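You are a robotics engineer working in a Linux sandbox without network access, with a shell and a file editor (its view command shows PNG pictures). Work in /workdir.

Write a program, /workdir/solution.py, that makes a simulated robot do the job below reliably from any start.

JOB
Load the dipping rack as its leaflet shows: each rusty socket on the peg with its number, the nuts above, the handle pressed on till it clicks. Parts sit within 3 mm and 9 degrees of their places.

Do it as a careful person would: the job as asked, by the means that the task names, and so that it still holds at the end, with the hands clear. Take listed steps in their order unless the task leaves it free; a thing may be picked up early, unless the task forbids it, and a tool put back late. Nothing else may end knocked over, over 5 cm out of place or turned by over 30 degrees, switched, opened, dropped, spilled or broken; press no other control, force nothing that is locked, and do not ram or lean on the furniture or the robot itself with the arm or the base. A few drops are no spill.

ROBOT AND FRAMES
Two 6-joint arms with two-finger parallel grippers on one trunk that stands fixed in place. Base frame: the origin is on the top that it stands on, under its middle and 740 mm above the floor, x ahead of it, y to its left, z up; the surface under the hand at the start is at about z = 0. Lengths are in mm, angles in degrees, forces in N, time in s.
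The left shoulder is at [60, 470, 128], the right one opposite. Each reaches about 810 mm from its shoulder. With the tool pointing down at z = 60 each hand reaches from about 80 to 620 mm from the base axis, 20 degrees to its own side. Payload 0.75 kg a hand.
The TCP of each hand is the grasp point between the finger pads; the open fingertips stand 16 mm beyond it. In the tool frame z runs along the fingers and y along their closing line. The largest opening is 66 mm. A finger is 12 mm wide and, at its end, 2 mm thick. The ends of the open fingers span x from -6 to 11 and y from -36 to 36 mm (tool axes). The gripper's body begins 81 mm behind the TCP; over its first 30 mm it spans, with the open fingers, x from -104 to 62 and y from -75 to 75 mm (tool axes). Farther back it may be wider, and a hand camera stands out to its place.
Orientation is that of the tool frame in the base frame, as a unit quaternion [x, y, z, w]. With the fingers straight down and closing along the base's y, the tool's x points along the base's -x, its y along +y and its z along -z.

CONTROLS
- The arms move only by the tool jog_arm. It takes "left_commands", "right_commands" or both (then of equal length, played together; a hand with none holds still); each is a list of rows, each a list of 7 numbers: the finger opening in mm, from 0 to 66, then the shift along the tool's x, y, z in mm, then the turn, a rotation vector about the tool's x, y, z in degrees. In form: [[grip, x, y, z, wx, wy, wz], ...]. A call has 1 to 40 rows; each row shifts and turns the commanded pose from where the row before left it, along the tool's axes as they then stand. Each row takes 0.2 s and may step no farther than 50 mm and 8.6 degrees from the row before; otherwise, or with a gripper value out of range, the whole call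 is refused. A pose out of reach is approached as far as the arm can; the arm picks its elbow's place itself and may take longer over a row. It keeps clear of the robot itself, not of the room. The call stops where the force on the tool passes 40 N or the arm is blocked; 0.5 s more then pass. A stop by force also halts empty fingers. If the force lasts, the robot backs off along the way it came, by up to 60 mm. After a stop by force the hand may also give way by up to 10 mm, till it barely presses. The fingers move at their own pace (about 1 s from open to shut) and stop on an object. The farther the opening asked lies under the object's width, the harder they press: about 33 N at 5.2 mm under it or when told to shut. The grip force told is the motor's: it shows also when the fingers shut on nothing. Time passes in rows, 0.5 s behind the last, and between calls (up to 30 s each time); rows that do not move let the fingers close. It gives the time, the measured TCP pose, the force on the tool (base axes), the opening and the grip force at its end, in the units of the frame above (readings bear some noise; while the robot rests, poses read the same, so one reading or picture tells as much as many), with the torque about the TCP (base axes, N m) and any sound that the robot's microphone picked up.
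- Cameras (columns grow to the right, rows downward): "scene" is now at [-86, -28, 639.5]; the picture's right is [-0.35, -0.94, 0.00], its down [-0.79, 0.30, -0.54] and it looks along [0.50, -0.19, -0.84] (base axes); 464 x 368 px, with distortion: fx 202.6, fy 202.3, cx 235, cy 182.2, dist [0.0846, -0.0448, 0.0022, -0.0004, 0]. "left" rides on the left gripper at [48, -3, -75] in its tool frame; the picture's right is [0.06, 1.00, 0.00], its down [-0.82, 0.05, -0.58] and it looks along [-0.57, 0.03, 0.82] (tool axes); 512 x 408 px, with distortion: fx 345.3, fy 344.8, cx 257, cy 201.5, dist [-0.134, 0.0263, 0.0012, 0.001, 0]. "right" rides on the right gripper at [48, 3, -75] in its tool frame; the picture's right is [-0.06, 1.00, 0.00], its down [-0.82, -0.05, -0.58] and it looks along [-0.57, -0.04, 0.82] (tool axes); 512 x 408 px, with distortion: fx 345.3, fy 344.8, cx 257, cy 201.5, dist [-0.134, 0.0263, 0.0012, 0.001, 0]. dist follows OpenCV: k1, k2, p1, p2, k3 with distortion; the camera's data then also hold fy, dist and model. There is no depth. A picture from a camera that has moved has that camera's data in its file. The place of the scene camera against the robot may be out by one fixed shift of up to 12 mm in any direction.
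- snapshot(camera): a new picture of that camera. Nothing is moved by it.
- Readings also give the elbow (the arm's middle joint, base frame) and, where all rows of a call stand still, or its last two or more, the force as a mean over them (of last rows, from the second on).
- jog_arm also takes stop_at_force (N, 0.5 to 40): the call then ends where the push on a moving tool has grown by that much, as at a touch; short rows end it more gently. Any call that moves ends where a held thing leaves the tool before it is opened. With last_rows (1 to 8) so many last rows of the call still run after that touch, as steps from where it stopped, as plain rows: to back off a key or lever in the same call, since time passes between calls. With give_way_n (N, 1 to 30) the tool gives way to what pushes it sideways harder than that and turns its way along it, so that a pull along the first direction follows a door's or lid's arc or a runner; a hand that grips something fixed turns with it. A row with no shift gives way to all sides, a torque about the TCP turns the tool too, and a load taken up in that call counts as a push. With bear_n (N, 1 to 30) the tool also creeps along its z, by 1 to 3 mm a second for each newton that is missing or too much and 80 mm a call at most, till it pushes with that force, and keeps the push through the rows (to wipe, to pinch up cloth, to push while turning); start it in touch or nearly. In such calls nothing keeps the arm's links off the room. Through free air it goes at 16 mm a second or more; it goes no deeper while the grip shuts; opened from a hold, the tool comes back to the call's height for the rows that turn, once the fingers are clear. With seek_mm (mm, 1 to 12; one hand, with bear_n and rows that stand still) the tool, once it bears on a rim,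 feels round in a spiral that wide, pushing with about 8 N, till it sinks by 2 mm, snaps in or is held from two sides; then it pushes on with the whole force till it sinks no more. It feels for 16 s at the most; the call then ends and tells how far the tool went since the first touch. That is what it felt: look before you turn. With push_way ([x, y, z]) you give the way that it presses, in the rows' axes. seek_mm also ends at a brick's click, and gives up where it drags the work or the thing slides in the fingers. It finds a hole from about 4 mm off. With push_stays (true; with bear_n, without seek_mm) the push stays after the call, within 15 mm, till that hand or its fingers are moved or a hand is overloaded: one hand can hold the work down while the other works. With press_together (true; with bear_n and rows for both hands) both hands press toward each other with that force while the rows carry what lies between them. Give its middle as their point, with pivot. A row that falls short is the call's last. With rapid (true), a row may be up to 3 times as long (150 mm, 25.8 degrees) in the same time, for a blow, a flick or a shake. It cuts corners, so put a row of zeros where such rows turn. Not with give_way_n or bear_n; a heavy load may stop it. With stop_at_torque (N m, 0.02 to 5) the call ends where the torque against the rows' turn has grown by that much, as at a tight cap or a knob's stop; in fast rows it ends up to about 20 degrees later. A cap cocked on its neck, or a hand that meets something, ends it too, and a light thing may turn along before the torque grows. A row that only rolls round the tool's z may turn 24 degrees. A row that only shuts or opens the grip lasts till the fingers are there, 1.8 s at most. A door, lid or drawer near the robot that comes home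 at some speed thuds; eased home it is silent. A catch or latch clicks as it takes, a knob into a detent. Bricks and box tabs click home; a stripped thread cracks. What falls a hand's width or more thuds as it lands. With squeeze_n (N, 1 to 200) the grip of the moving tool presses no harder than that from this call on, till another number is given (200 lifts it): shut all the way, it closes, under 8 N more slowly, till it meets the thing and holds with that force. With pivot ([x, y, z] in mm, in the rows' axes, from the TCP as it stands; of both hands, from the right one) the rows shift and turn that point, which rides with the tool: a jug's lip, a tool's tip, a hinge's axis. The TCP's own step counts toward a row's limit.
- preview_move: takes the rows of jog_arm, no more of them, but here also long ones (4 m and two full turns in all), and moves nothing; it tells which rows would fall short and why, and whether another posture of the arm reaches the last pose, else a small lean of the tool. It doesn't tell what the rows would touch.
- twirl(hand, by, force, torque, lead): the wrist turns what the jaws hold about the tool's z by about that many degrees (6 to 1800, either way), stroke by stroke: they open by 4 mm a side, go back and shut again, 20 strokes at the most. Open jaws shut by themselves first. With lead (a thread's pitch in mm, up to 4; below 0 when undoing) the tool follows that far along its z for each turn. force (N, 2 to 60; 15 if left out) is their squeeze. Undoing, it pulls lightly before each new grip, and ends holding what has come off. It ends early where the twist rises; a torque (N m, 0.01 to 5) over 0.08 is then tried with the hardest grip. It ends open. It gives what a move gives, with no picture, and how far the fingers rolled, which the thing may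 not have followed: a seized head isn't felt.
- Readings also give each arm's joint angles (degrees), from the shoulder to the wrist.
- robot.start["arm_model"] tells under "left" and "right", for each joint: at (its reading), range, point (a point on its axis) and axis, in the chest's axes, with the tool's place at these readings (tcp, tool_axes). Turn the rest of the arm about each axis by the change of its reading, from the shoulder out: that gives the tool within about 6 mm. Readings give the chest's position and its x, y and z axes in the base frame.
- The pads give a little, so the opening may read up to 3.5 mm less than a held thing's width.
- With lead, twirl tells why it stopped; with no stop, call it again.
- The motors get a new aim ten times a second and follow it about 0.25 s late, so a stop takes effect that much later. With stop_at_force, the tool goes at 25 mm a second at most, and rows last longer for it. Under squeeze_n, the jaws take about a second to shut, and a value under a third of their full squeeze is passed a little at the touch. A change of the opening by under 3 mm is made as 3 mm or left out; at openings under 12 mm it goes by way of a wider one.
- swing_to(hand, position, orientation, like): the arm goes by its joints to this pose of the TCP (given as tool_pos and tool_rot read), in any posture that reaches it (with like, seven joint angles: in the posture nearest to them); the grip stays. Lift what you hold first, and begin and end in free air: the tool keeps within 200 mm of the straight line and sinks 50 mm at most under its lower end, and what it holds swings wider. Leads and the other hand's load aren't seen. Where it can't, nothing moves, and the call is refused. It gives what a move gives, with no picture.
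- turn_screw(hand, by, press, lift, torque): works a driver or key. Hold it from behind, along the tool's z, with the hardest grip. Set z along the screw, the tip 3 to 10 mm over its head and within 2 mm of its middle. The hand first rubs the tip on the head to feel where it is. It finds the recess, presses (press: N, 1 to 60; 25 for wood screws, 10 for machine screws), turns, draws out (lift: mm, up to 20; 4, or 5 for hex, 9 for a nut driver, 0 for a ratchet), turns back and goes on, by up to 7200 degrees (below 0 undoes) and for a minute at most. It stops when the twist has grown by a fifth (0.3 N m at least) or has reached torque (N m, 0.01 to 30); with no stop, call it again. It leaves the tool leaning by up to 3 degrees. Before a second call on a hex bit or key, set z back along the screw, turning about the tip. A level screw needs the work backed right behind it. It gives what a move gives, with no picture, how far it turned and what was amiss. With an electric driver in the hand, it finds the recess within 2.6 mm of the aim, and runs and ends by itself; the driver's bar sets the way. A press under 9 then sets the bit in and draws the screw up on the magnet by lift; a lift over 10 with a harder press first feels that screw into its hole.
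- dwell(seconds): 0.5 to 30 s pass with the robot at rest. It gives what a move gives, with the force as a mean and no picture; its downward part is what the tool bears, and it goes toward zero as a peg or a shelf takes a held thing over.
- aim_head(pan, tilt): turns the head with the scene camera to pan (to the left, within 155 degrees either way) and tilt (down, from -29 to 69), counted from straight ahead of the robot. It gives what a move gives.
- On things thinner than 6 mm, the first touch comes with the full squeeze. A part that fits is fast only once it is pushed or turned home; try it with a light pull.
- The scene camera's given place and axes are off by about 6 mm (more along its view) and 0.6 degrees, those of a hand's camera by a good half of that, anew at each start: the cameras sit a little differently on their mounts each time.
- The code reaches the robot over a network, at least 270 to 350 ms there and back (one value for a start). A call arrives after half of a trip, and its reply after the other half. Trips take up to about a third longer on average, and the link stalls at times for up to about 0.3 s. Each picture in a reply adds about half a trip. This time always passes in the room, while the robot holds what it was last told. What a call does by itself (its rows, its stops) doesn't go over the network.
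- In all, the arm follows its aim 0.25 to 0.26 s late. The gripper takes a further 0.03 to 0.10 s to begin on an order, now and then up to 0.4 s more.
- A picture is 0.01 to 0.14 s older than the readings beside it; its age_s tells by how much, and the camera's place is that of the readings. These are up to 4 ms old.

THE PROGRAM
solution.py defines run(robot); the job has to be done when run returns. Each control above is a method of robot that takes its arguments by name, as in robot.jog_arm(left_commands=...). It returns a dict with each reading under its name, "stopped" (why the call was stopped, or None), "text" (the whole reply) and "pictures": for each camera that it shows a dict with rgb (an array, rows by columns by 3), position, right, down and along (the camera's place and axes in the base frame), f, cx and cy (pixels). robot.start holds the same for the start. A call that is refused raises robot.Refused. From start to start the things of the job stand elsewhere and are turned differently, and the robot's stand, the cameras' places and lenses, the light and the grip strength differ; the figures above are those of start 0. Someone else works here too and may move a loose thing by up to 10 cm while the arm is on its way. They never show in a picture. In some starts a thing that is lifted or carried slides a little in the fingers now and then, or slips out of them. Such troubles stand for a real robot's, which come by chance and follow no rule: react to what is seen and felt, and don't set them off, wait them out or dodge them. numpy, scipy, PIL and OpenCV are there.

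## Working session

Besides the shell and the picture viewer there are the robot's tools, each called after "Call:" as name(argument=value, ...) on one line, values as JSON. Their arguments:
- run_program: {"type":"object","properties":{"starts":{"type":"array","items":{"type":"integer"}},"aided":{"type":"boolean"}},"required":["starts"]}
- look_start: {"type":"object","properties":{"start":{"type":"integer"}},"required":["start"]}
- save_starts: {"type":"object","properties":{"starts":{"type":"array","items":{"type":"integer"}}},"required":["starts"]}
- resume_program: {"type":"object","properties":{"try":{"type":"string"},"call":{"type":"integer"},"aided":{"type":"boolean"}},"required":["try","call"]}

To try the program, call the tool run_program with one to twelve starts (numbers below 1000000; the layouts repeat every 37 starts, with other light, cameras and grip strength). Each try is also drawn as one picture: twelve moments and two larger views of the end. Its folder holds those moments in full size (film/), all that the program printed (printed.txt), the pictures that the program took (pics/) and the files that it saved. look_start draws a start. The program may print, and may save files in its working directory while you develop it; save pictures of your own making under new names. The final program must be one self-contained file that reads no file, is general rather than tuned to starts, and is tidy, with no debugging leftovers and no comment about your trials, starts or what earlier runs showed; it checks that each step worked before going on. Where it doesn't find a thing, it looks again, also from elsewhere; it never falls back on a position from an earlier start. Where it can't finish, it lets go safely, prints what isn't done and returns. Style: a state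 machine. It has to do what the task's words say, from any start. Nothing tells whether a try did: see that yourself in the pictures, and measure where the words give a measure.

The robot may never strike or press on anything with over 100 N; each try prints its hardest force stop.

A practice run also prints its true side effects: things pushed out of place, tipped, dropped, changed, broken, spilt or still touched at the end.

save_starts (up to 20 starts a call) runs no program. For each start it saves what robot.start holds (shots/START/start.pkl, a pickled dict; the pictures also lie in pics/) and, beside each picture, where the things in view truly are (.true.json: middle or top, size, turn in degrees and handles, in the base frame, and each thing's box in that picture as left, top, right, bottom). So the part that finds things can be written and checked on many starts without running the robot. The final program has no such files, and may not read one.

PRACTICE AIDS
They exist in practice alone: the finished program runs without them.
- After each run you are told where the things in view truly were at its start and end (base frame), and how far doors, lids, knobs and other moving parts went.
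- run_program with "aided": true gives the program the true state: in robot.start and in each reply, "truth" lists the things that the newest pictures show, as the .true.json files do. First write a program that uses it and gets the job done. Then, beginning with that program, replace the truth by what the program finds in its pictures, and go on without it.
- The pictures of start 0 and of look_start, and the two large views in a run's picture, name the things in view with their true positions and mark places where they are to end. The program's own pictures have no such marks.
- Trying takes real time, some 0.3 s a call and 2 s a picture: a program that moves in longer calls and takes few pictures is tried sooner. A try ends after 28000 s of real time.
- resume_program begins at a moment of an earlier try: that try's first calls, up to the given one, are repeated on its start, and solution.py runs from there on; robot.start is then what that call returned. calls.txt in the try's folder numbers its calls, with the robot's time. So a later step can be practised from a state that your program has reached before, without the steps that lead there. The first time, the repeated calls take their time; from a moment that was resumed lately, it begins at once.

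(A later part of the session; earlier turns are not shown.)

Call:
run_program(starts=[0], aided=true)

```text
start 0: the program ran to its end; ended at 27 s after 20 calls; force stops 0; side effects: none; picture: runs/004_start0/film.png
truly, at the start (base frame, mm): rusty size twelve socket middle [260.0, 28.0, 13.0], turned -160.0 degrees; rusty size fourteen socket middle [298.0, 119.0, 14.0], turned 33.0 degrees; rusty size seventeen socket middle [493.0, 187.0, 15.0], turned -98.0 degrees; rusty size nineteen socket middle [394.0, 39.0, 16.0], turned 145.0 degrees; rusty size twenty-two socket middle [472.0, -40.0, 17.0], turned -135.0 degrees; rusty size twenty-four socket middle [182.0, -134.0, 18.0], turned -32.0 degrees; long grey tube middle [412.0, 140.0, 22.0], turned -83.0 degrees; blue peg deck middle [440.0, -280.0, 13.0], turned -90.0 degrees; big rusty nut middle [259.0, -452.0, 7.0], turned -42.0 degrees; big rusty nut middle [351.0, -381.0, 7.0], turned 146.0 degrees; big rusty nut middle [338.0, -483.0, 7.0], turned -148.0 degrees; big rusty nut middle [414.0, -459.0, 7.0], turned 74.0 degrees; big rusty nut middle [447.0, -149.0, 7.0], turned -65.0 degrees; big rusty nut middle [287.0, -224.0, 7.0], turned -69.0 degrees; short black collar middle [187.0, 126.0, 7.0], turned -62.0 degrees; orange lifting handle middle [329.0, 226.0, 12.0], turned 141.0 degrees
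truly, at the end (base frame, mm): rusty size twelve socket middle [260.0, 28.0, 13.0], turned -160.0 degrees; rusty size fourteen socket middle [298.0, 119.0, 14.0], turned 33.0 degrees; rusty size seventeen socket middle [493.0, 187.0, 15.0], turned -98.0 degrees; rusty size nineteen socket middle [394.0, 39.0, 16.0], turned 145.0 degrees; rusty size twenty-two socket middle [472.0, -40.0, 17.0], turned -135.0 degrees; rusty size twenty-four socket middle [182.0, -134.0, 18.0], turned -32.0 degrees; long grey tube middle [412.0, 140.0, 22.0], turned -83.0 degrees; blue peg deck middle [440.0, -280.0, 13.0], turned -90.0 degrees; big rusty nut middle [259.0, -452.0, 7.0], turned -42.0 degrees; big rusty nut middle [351.0, -381.0, 7.0], turned 146.0 degrees; big rusty nut middle [338.0, -483.0, 7.0], turned -148.0 degrees; big rusty nut middle [414.0, -459.0, 7.0], turned 74.0 degrees; big rusty nut middle [447.0, -149.0, 7.0], turned -65.0 degrees; big rusty nut middle [287.0, -224.0, 7.0], turned -69.0 degrees; short black collar middle [187.0, 126.0, 7.0], turned -62.0 degrees; orange lifting handle middle [329.0, 226.0, 12.0], turned 141.0 degrees
 0.0, 103.7, 0.3, 93.1, 26.6]
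left_elbow: [32.2, 483.9, 432.0]
right_tool_pos: [300.9, -184.0, 275.1]
right_tool_rot: [-0.003, 1.0, -0.004, -0.004]
right_wrist_force: [-0.5, 0.5, -0.5]
right_torque: [-0.02, 0.13, 0.03]
right_finger_gap: 65.9
right_grip_force: 0.1
right_joint angles: [49.9, 4.2, 0.0, 75.9, 0.1, 100.7, 49.6]
right_elbow: [112.1, -407.9, 423.0]
left joints allow a turn about the tool's z of: [200.0, -140.0]
chest position: [0.2, 0.1, 128.2]
chest axes: [[1.0, 0.0, 0.0], [0.0, 1.0, 0.0], [0.0, 0.0, 1.0]]
head pan, tilt: [-20.7, 57.5]
dict_keys(['stopped', 'text', 'clock', 'left_tool_pos', 'left_tool_rot', 'left_wrist_force', 'left_torque', 'left_finger_gap', 'left_grip_force', 'left_joint angles', 'left_elbow', 'right_tool_pos', 'right_tool_rot', 'right_wrist_force', 'right_torque', 'right_finger_gap', 'right_grip_force', 'right_joint angles', 'right_elbow', "left joints allow a turn about the tool's z of", 'chest position', 'chest axes', 'head pan, tilt', 'truth', 'pictures'])
GO right [400, -80, 260] -> [398.  -81.7 259. ] [ 0.21  0.55 -0.15] None [] [55.1, 25.8, 0.0, 49.6, -15.9, 93.2, 52.5] [-4.3, -7.2, -4.7] 4.3
taken dict_keys(['stopped', 'text', 'taken', 'truth', 'pictures'])
GO right [450, -140, 200] -> [ 452.9 -137.2  192. ] [ 0.81  0.76 -0.06] None [] [47.2, 19.8, 0.0, 73.3, -19.1, 71.5, 50.9] [6.8, 7.0, 1.7] 6.5
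GO right [450, -20, 200] -> [448.1 -21.  209.9] [-0.81 -1.01  0.06] None [] [56.0, 43.9, 0.0, 29.4, -20.8, 90.8, 52.7] [-4.9, -8.5, -3.5] 8.7
GO right [450, -140, 120] -> [ 451.8 -139.   112.2] [ 0.45  0.4  -0.1 ] None [] [47.2, 22.0, 0.0, 85.4, -21.6, 57.6, 56.4] [5.9, 5.5, -0.6] 11.2
GO right [450, -20, 120] -> [447.1 -21.9 129.6] [-0.52 -0.65 -0.24] None [] [56.0, 40.0, 0.0, 51.9, -21.6, 73.9, 59.2] [-5.8, -7.6, -1.9] 13.4
GO right [400, -100, 200] -> [403.3 -98.7 185.4] [1.15 0.92 0.57] None [] [47.3, 33.0, 0.0, 49.7, -0.1, 98.8, 47.9] [0.0, 1.5, -3.1] 15.9
GO right [270, -110, 150] -> [ 270.6 -108.2  155.1] [-0.5  -0.55 -0.44] None [] [52.4, 19.8, 0.0, 79.1, 15.6, 92.7, 51.1] [4.4, 6.9, 1.0] 17.8
GO right [250, -110, 110] -> [ 248.4 -110.2  111.6] [-0.34  0.34  0.11] None [] [62.1, 12.3, 0.0, 96.6, 0.6, 71.1, 62.0] [4.0, 6.4, 0.7] 20.0
GO right [400, -280, 70] -> [ 397.3 -282.4   75. ] [-0.46 -0.11  0.34] None [] [28.9, 11.4, 0.0, 105.5, 0.3, 62.9, 29.1] [-4.1, -1.6, 0.2] 23.1
GO right [300, -400, 250] -> [ 301.1 -397.2  243.5] [-0.34  0.23  0.  ] None [] [16.5, -20.2, 0.0, 107.7, 0.5, 92.6, 16.5] [0.2, 0.5, -3.6] 26.1
```

```bash
cd /workdir; ls -R runs/004_start0; head -c 1500 runs/004_start0/printed.txt; cat runs/004_start0/calls.txt | cut -c1-200
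```

```text
runs/004_start0:
calls.txt
film
film.png
pics
printed.txt
solution.py

runs/004_start0/film:
00_0s.png
01_6s.png
02_6s.png
03_12s.png
04_12s.png
05_18s.png
06_18s.png
07_23s.png
08_23s.png
09_26s.png
10_26s.png
11_27s.png

runs/004_start0/pics:
000_left.json
000_left.png
000_right.json
000_right.png
000_scene.json
000_scene.png
003_right.json
003_right.png
006_right.json
006_right.png
008_right.json
008_right.png
010_right.json
010_right.png
013_right.json
013_right.png
017_right.json
017_right.png
019_right.json
019_right.png
022_right.json
022_right.png
024_scene.json
024_scene.png
/workdir/runs/004_start0 True ['Refused', 'start']
[{'name': 'rusty size twelve socket', 'centre': [260.0, 28.0, 13.0], 'size': [18.0, 18.0, 25.0], 'yaw': -160.0, 'tilt': 0, 'foot_top_z': [0.0, 25.0]}, {'name': 'rusty size fourteen socket', 'centre': [298.0, 119.0, 14.0], 'size': [20.0, 20.0, 27.0], 'yaw': 33.0, 'tilt': 0, 'foot_top_z': [0.0, 27.0]}, {'name': 'rusty size seventeen socket', 'centre': [493.0, 187.0, 15.0], 'size': [24.0, 24.0, 29.0], 'yaw': -98.0, 'tilt': 0, 'foot_top_z': [0.0, 29.0]}, {'name': 'rusty size nineteen socket', 'centre': [394.0, 39.0, 16.0], 'size': [26.0, 26.0, 31.0], 'yaw': 145.0, 'tilt': 0, 'foot_top_z': [0.0, 31.0]}, {'name': 'rusty size twenty-two socket', 'centre': [472.0, -40.0, 17.0], 'size': [30.0, 30.0, 33.0], 'yaw': -135.0, 'tilt': 0, 'foot_top_z': [0.0, 33.0]}, {'name': 'rusty size twenty-four socket', 'centre': [182.0, -134.0, 18.0], 'size': [33.0, 33.0, 36.0], 'yaw': -32.0, 'tilt': 0, 'foot_top_z': [0.0, 36.0]}, {'name': 'long grey tube', 'centre': [412.0, 140.0, 22.0], 'size': [22.0, 22.0, 44.0], 'yaw': -83.0, 'tilt': 0, 'foot_top_z': [0.0, 44.0]}, {'name': 'blue peg deck', 'centre': [440.0, -280.0, 13.0], 'size': [136.0, 136.0, 25.0],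 'yaw': -90.0, 'tilt': 0, 'foot_top_z': [0.0, 25.0]}, {'name': 'big rusty nut', 'centre': [259.0, -452.0, 7.0], 'size': [24.0, 28.0, 13.0], 'yaw': -42.0, 'tilt': 0, 'foot_top_z': [0.0, 13.0]}, {'name': 'big rusty nut', 'centre': [351.0, -381.0, 7.0], 'size': [24.0, 28.0, 13.0], 'yaw': 146.0, 'tilt': 0, 1 2.4 s jog_arm
2 4.3 s jog_arm
3 4.6 s snapshot
4 6.5 s jog_arm
5 6.8 s snapshot
6 8.7 s jog_arm
7 9.1 s snapshot
8 11.2 s jog_arm
9 11.6 s snapshot
10 13.4 s jog_arm
11 13.8 s snapshot
12 15.9 s jog_arm
13 17.8 s jog_arm
14 18.1 s snapshot
15 20.0 s jog_arm
16 20.4 s snapshot
17 23.1 s jog_arm
18 23.4 s snapshot
19 26.1 s jog_arm
20 26.5 s snapshot
```

View /workdir/runs/004_start0/film.png

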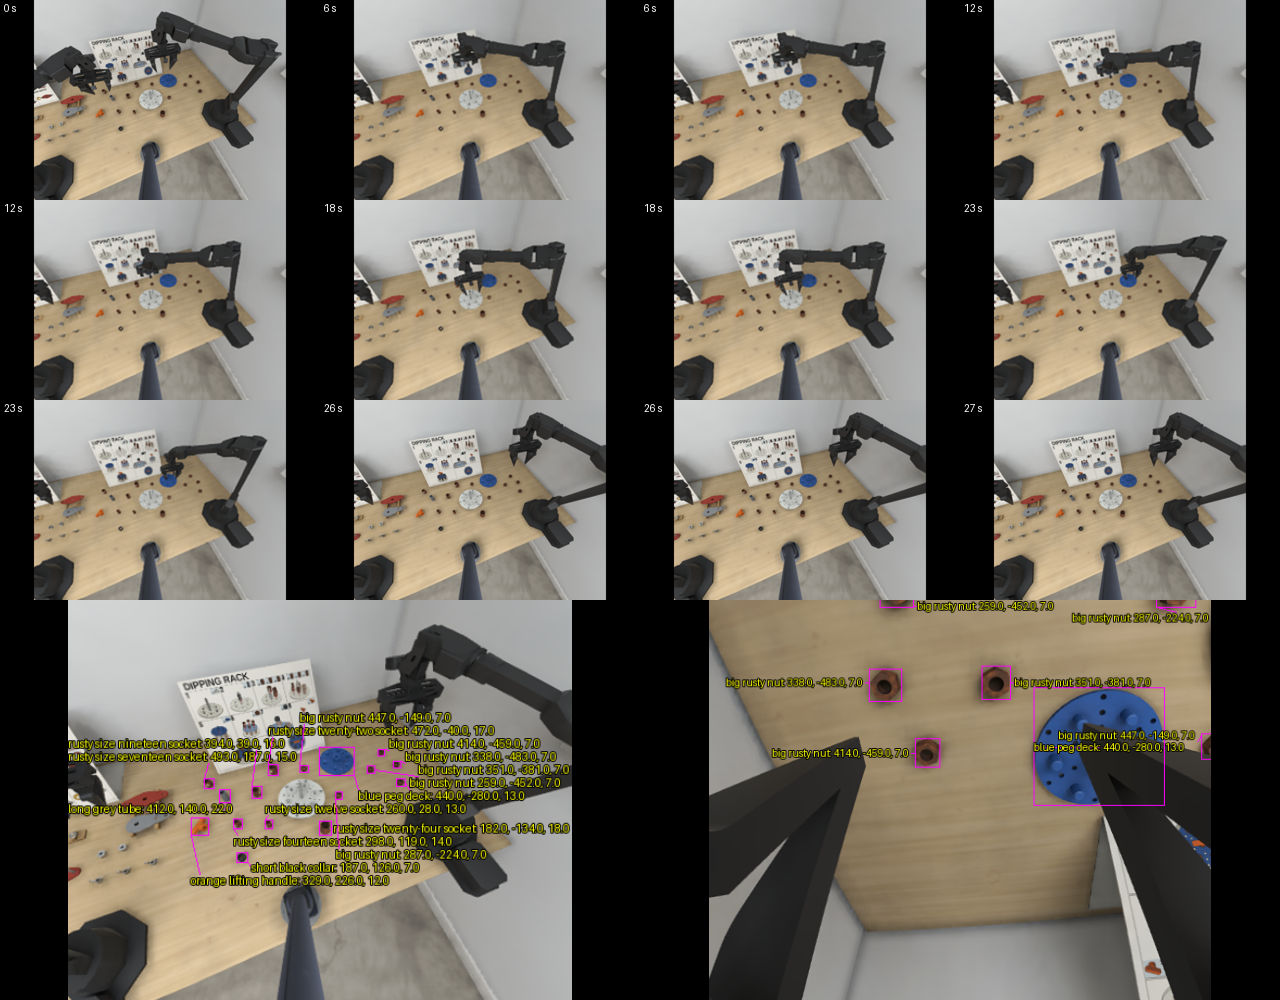

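```bash
cd /workdir; cat > tmp/mont.py <<'E'
import sys,cv2,numpy as np
# usage: mont.py out cols scale rot files...
out,cols,sc,rot=sys.argv[1],int(sys.argv[2]),float(sys.argv[3]),int(sys.argv[4])
ims=[]
for f in sys.argv[5:]:
    im=cv2.imread(f)
    if rot: im=im[::-1,::-1]
    im=cv2.resize(im,(int(512*sc),int(408*sc)),interpolation=cv2.INTER_CUBIC if sc>1 else cv2.INTER_AREA)
    cv2.putText(im,f.split('/')[-1][:-4],(3,14),0,0.5,(0,255,255),1)
    ims.append(im)
while len(ims)%cols: ims.append(np.zeros_like(ims[0]))
cv2.imwrite(out,np.vstack([np.hstack(ims[i:i+cols]) for i in range(0,len(ims),cols)]))
E
P=runs/004_start0/pics; python3 tmp/mont.py tmp/m.png 2 1.8 1 $P/003_right.png $P/006_right.png $P/008_right.png $P/013_right.png;  python3 tmp/mont.py tmp/m2.png 2 1.8 1 $P/010_right.png $P/017_right.png $P/019_right.png $P/022_right.png
```

```text
(no output)
```

View /workdir/tmp/m.png

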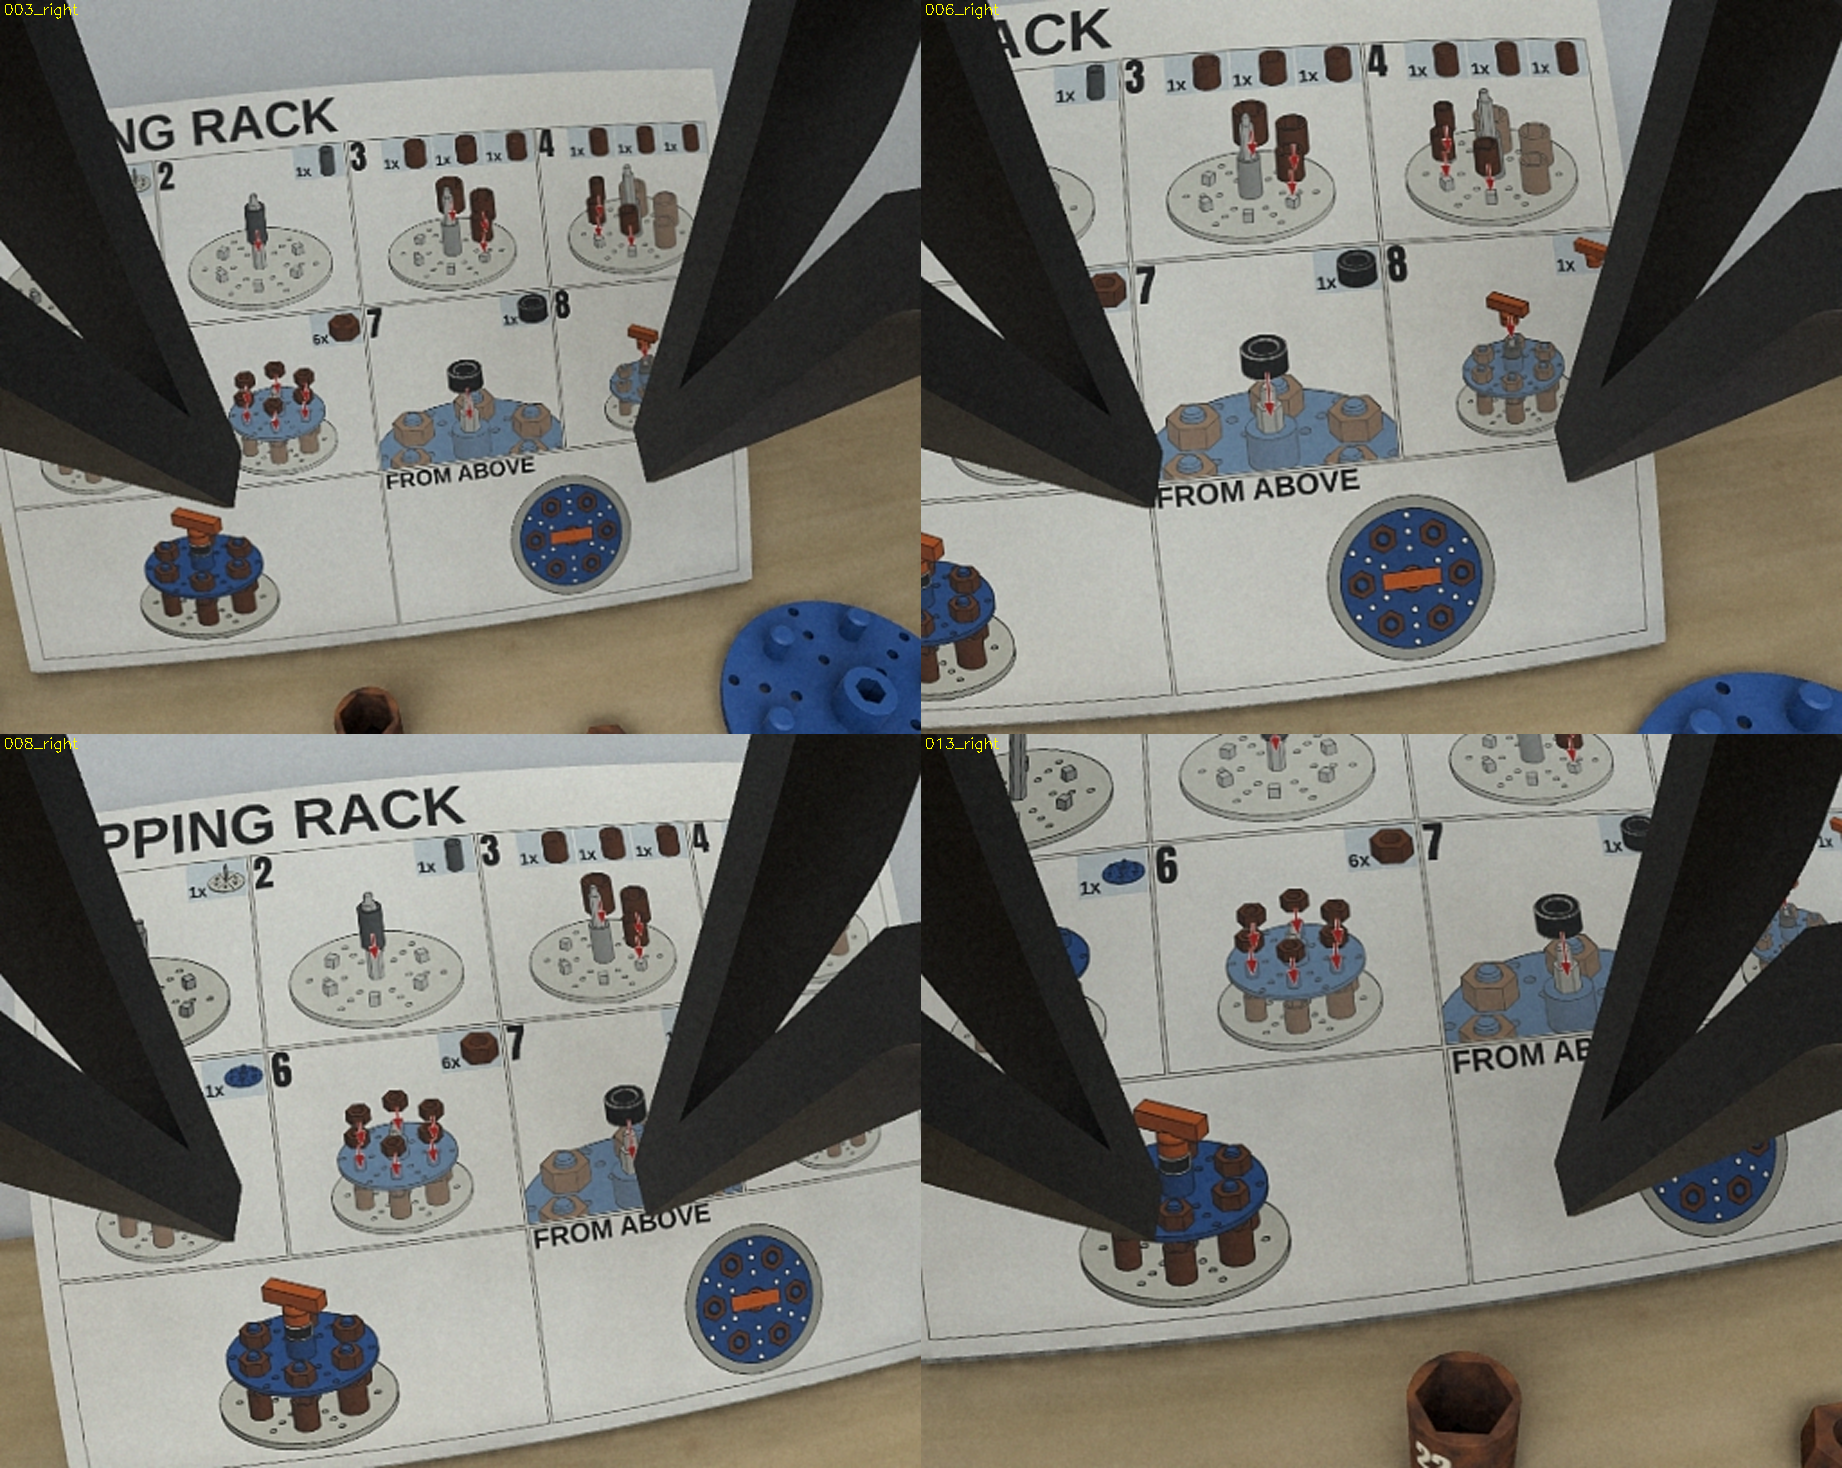

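View /workdir/tmp/m2.png

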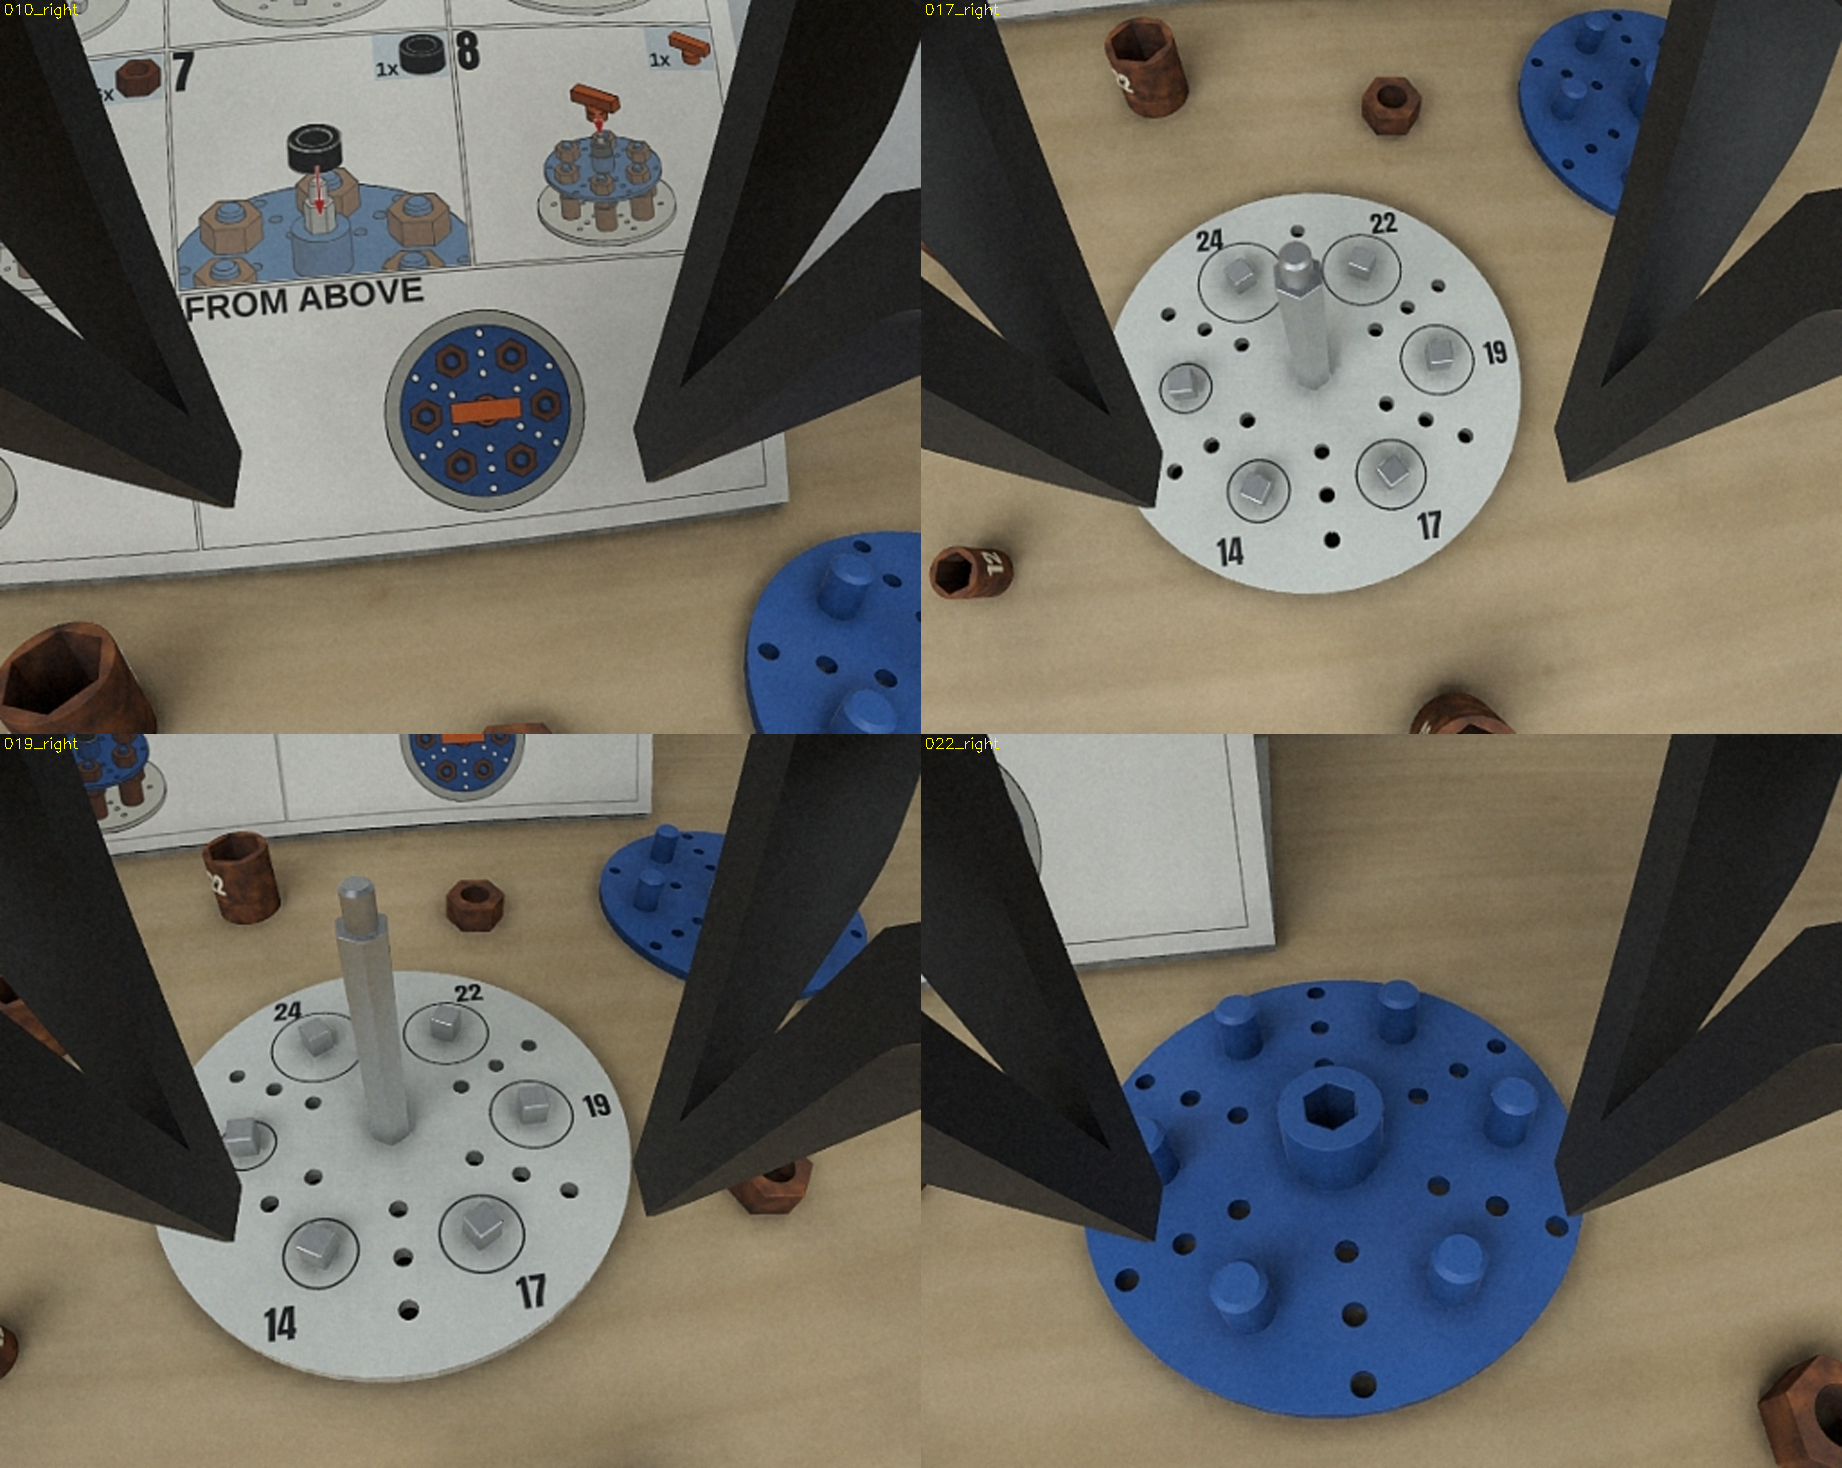

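```bash
cd /workdir
cat > tmp/xl.py <<'E'
import numpy as np, os, pickle
from scipy.spatial.transform import Rotation as Rot
np.set_printoptions(precision=2,suppress=True,linewidth=160)
def pose(r,h): return np.array(r[h+'_tool_pos']), Rot.from_quat(r[h+'_tool_rot'])
DOWN=Rot.from_quat([0,1,0,0])
def ori(yaw=0,pitch=0,roll=0): return Rot.from_euler('z',yaw,degrees=True)*Rot.from_euler('y',-pitch,degrees=True)*Rot.from_euler('x',roll,degrees=True)*DOWN
def rows(p,R,q,Q,g,step=30,ang=6):
    n=int(max(1,np.ceil(np.linalg.norm(q-p)/step),np.ceil(np.degrees((R.inv()*Q).magnitude())/ang)))
    w=(R.inv()*Q).as_rotvec()/n; out=[]
    for i in range(n):
        Ri=R*Rot.from_rotvec(w*i)
        out.append([g,*Ri.inv().apply((q-p)/n),*np.degrees(w)])
    return [[float(x) for x in r] for r in out]
class X:
    def __init__(s,robot):
        s.robot=robot; s.r=robot.start; s.cmd={h:pose(s.r,h) for h in ('left','right')}; s.log=[]; s.g={'left':66,'right':66}
    def go(s,h,q,Q,g=None,hold=0,step=30,quiet=False,**kw):
        if g is not None: s.g[h]=g
        q=np.array(q,float)
        rs=rows(*s.cmd[h],q,Q,s.g[h],step)+[[s.g[h],0,0,0,0,0,0]]*hold
        s.r=r=s.robot.jog_arm(**{h+'_commands':rs},**kw); s.cmd[h]=(q,Q)
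        p,R=pose(r,h)
        if not quiet: print('GO',h,q,'err',p-q,np.degrees((R*Q.inv()).as_rotvec()),r['stopped'],r[h+'_joint angles'],r[h+'_wrist_force'],r[h+'_finger_gap'],r['clock'])
        return r
    def snap(s,cam,tag=''):
        r=s.robot.snapshot(camera=cam); p=r['pictures'][cam]
        s.log.append(dict(cam=cam,tag=tag,pic=p,r={k:v for k,v in s.r.items() if k not in('pictures','text')},truth=r.get('truth'),cmd={h:(c[0],c[1].as_quat()) for h,c in s.cmd.items()}))
        return p
    def campose(s,h,campos,Q):
        return np.array(campos,float)-Q.apply([48,3 if h=='right' else -3,-75])
    def lookat(s,h,tgt,Q,d):
        return np.array(tgt,float)-Q.apply(np.array([-.57,0,.82])*d)-Q.apply([48,3 if h=='right' else -3,-75])
    def save(s): pickle.dump(s.log,open('log.pkl','wb'))
E
cat > solution.py <<'E'
import sys; sys.path.insert(0,'/workdir/tmp')
from xl import *
def run(robot):
    x=X(robot)
    print(robot.preview_move(right_commands=[[66,0,0,10,0,0,0]]))
    print(robot.preview_move(right_commands=[[66,0,400,10,0,0,0]]))
    x.go('left',[300,350,250],ori(0))
    T={t['name']:t for t in robot.start['truth']}
    # sockets from above
    for n,h in [('rusty size twenty-four socket','right'),('rusty size twelve socket','right'),('rusty size nineteen socket','right')]:
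        c=np.array(T[n]['centre']); Q=ori(45,-25)
        x.go(h,x.campose(h,c+[0,0,230],Q),Q)
        x.go(h,x.campose(h,c+[0,0,135],Q),Q,hold=2); x.snap(h,n)
        x.go(h,x.campose(h,c+[0,0,230],Q),Q)
    x.go('right',[280,-200,200],ori(0))
    for n,h in [('rusty size fourteen socket','left'),('long grey tube','left'),('short black collar','left'),('orange lifting handle','left')]:
        c=np.array(T[n]['centre']); Q=ori(-45,-25)
        x.go(h,x.campose(h,c+[0,0,230],Q),Q)
        x.go(h,x.campose(h,c+[0,0,135],Q),Q,hold=2); x.snap(h,n)
        x.go(h,x.campose(h,c+[0,0,230],Q),Q)
    c=np.array(T['orange lifting handle']['centre'])
    for yaw in (-129,-84,-39,6,51):
        Q=ori(yaw,10)
        x.go('left',x.lookat('left',c,Q,140),Q,hold=2); x.snap('left','handle')
    x.go('left',[300,350,250],ori(0))
    rng=np.random.default_rng(0)
    yaw=0
    for i in range(40):
        yaw=np.clip(yaw+rng.uniform(-70,70),-90,170)
        Q=ori(yaw,rng.uniform(-25,5),rng.uniform(-8,8))
        p=x.lookat('right',[300,-105,0],Q,rng.uniform(230,300))+rng.uniform(-15,15,3)
        p[2]=max(p[2],135)
        x.go('right',p,Q,hold=2); x.snap('right','base')
    x.go('right',[250,-200,200],ori(0))
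    for g in (66,50,40,30,20,10,0):
        x.go('right',[250,-200,200],ori(0),g=g,hold=6); x.snap('right','finger')
    x.save()
E
```

```text
(no output)
```

Call:
run_program(starts=[0], aided=true)

```text
start 0: the program ran to its end; ended at 218 s after 138 calls; force stops 0; side effects: none; picture: runs/005_start0/film.png
truly, at the start (base frame, mm): rusty size twelve socket middle [260.0, 28.0, 13.0], turned -160.0 degrees; rusty size fourteen socket middle [298.0, 119.0, 14.0], turned 33.0 degrees; rusty size seventeen socket middle [493.0, 187.0, 15.0], turned -98.0 degrees; rusty size nineteen socket middle [394.0, 39.0, 16.0], turned 145.0 degrees; rusty size twenty-two socket middle [472.0, -40.0, 17.0], turned -135.0 degrees; rusty size twenty-four socket middle [182.0, -134.0, 18.0], turned -32.0 degrees; long grey tube middle [412.0, 140.0, 22.0], turned -83.0 degrees; blue peg deck middle [440.0, -280.0, 13.0], turned -90.0 degrees; big rusty nut middle [259.0, -452.0, 7.0], turned -42.0 degrees; big rusty nut middle [351.0, -381.0, 7.0], turned 146.0 degrees; big rusty nut middle [338.0, -483.0, 7.0], turned -148.0 degrees; big rusty nut middle [414.0, -459.0, 7.0], turned 74.0 degrees; big rusty nut middle [447.0, -149.0, 7.0], turned -65.0 degrees; big rusty nut middle [287.0, -224.0, 7.0], turned -69.0 degrees; short black collar middle [187.0, 126.0, 7.0], turned -62.0 degrees; orange lifting handle middle [329.0, 226.0, 12.0], turned 141.0 degrees
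truly, at the end (base frame, mm): rusty size twelve socket middle [260.0, 28.0, 13.0], turned -160.0 degrees; rusty size fourteen socket middle [298.0, 119.0, 14.0], turned 33.0 degrees; rusty size seventeen socket middle [493.0, 187.0, 15.0], turned -98.0 degrees; rusty size nineteen socket middle [394.0, 39.0, 16.0], turned 145.0 degrees; rusty size twenty-two socket middle [472.0, -40.0, 17.0], turned -135.0 degrees; rusty size twenty-four socket middle [182.0, -134.0, 18.0], turned -32.0 degrees; long grey tube middle [412.0, 140.0, 22.0], turned -83.0 degrees; blue peg deck middle [440.0, -280.0, 13.0], turned -90.0 degrees; big rusty nut middle [447.0, -149.0, 7.0], turned -65.0 degrees; big rusty nut middle [287.0, -224.0, 7.0], turned -69.0 degrees; short black collar middle [187.0, 126.0, 7.0], turned -62.0 degrees; orange lifting handle middle [329.0, 226.0, 12.0], turned 141.0 degrees; wing nut middle [265.0, 359.0, 9.0], turned -90.0 degrees; wing nut middle [265.0, 427.0, 9.0], turned -90.0 degrees; short silver collar middle [343.0, 440.0, 6.0], turned -90.0 degrees; grey middle plate middle [405.0, 370.0, 16.0], turned -90.0 degrees
O right [ 235.26 -141.15  137.98] err [-158.66  -44.15  -25.68] [-4.86  2.61  3.37] None [82.0, -3.7, 0.0, 117.8, 7.0, 74.5, 54.8] [1.2, 4.6, -0.6] 65.9 168.9
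GO right [ 242.9  -144.21  140.56] err [-158.2   -44.89  -25.56] [-5.07  2.83  3.47] None [76.4, -5.7, 0.0, 120.0, 12.7, 73.2, 53.4] [0.6, 5.3, 0.6] 65.9 171.1
GO right [ 175.49 -127.56  167.46] err [-157.49  -50.04  -21.86] [-4.35  2.7   3.59] None [99.5, -4.2, 0.0, 111.3, -2.0, 81.1, 81.8] [1.2, -3.9, -1.4] 65.9 173.5
GO right [ 252.73 -158.92  135.  ] err [-157.43  -43.78  -24.  ] [-4.77  2.73  3.6 ] None [75.3, -9.1, 0.0, 124.0, 10.4, 70.1, 39.6] [1.8, 4.8, 0.9] 65.9 176.2
GO right [ 327.09 -212.29  146.8 ] err [-155.59  -38.41  -23.6 ] [-4.53  3.16  3.58] None [63.4, -13.0, 0.0, 124.9, -0.5, 74.7, -38.0] [0.8, 3.8, 1.0] 65.9 180.4
GO right [ 372.35 -187.09  158.83] err [-158.15  -38.91  -28.23] [-4.73  3.21  3.38] None [58.6, -8.0, 0.0, 118.1, -1.3, 72.8, -83.1] [-2.9, -3.4, -0.4] 65.9 183.6
GO right [ 336.08 -115.08  135.  ] err [-162.78  -42.42  -30.5 ] [-4.46  3.21  3.82] None [80.9, 7.0, 0.0, 108.4, -18.8, 77.5, -62.3] [-1.4, -5.5, -1.4] 65.9 186.2
GO right [415.99 -86.37 175.13] err [-161.69  -34.63  -37.83] [-4.59  2.63  3.3 ] None [62.4, 17.8, 0.0, 84.4, -3.0, 90.1, -110.8] [-3.8, -5.5, -1.7] 65.9 189.3
GO right [ 250. -200.  200.] err [-151.6  -37.2  -20.7] [-4.24  2.98  3.67] None [79.0, -19.3, 0.0, 119.4, 2.0, 84.7, 74.9] [0.5, 3.3, 0.4] 65.9 196.7
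GO right [ 250. -200.  200.] err [-151.5  -38.1  -20.8] [-4.36  2.98  3.56] None [79.0, -19.3, 0.0, 119.5, 2.0, 84.8, 75.0] [0.0, 3.0, -0.2] 65.9 198.9
GO right [ 250. -200.  200.] err [-151.5  -38.5  -20.9] [-4.36  2.98  3.56] None [79.0, -19.4, 0.0, 119.5, 1.9, 84.8, 75.0] [1.2, 3.8, 0.5] 50.0 201.9
GO right [ 250. -200.  200.] err [-151.4  -38.7  -21.2] [-4.47  2.98  3.67] None [79.0, -19.4, 0.0, 119.6, 1.9, 84.8, 75.0] [0.2, 2.7, 0.9] 40.0 205.0
GO right [ 250. -200.  200.] err [-152.6  -38.9  -21.4] [-4.47  2.87  3.67] None [79.2, -19.5, 0.0, 119.7, 1.9, 84.8, 75.2] [1.0, 3.8, 0.2] 30.0 208.0
GO right [ 250. -200.  200.] err [-152.6  -39.1  -21.4] [-4.47  2.87  3.67] None [79.2, -19.5, 0.0, 119.7, 1.8, 84.8, 75.2] [0.4, 3.0, 0.8] 20.0 211.0
GO right [ 250. -200.  200.] err [-152.5  -39.2  -21.5] [-4.47  2.75  3.67] None [79.2, -19.5, 0.0, 119.7, 1.8, 84.8, 75.2] [0.4, 1.8, 0.6] 9.9 214.1
GO right [ 250. -200.  200.] err [-152.4  -39.3  -21.4] [-4.47  2.75  3.67] None [79.2, -19.6, 0.0, 119.7, 1.8, 84.8, 75.2] [0.3, 1.4, -0.6] 0.0 217.1
```

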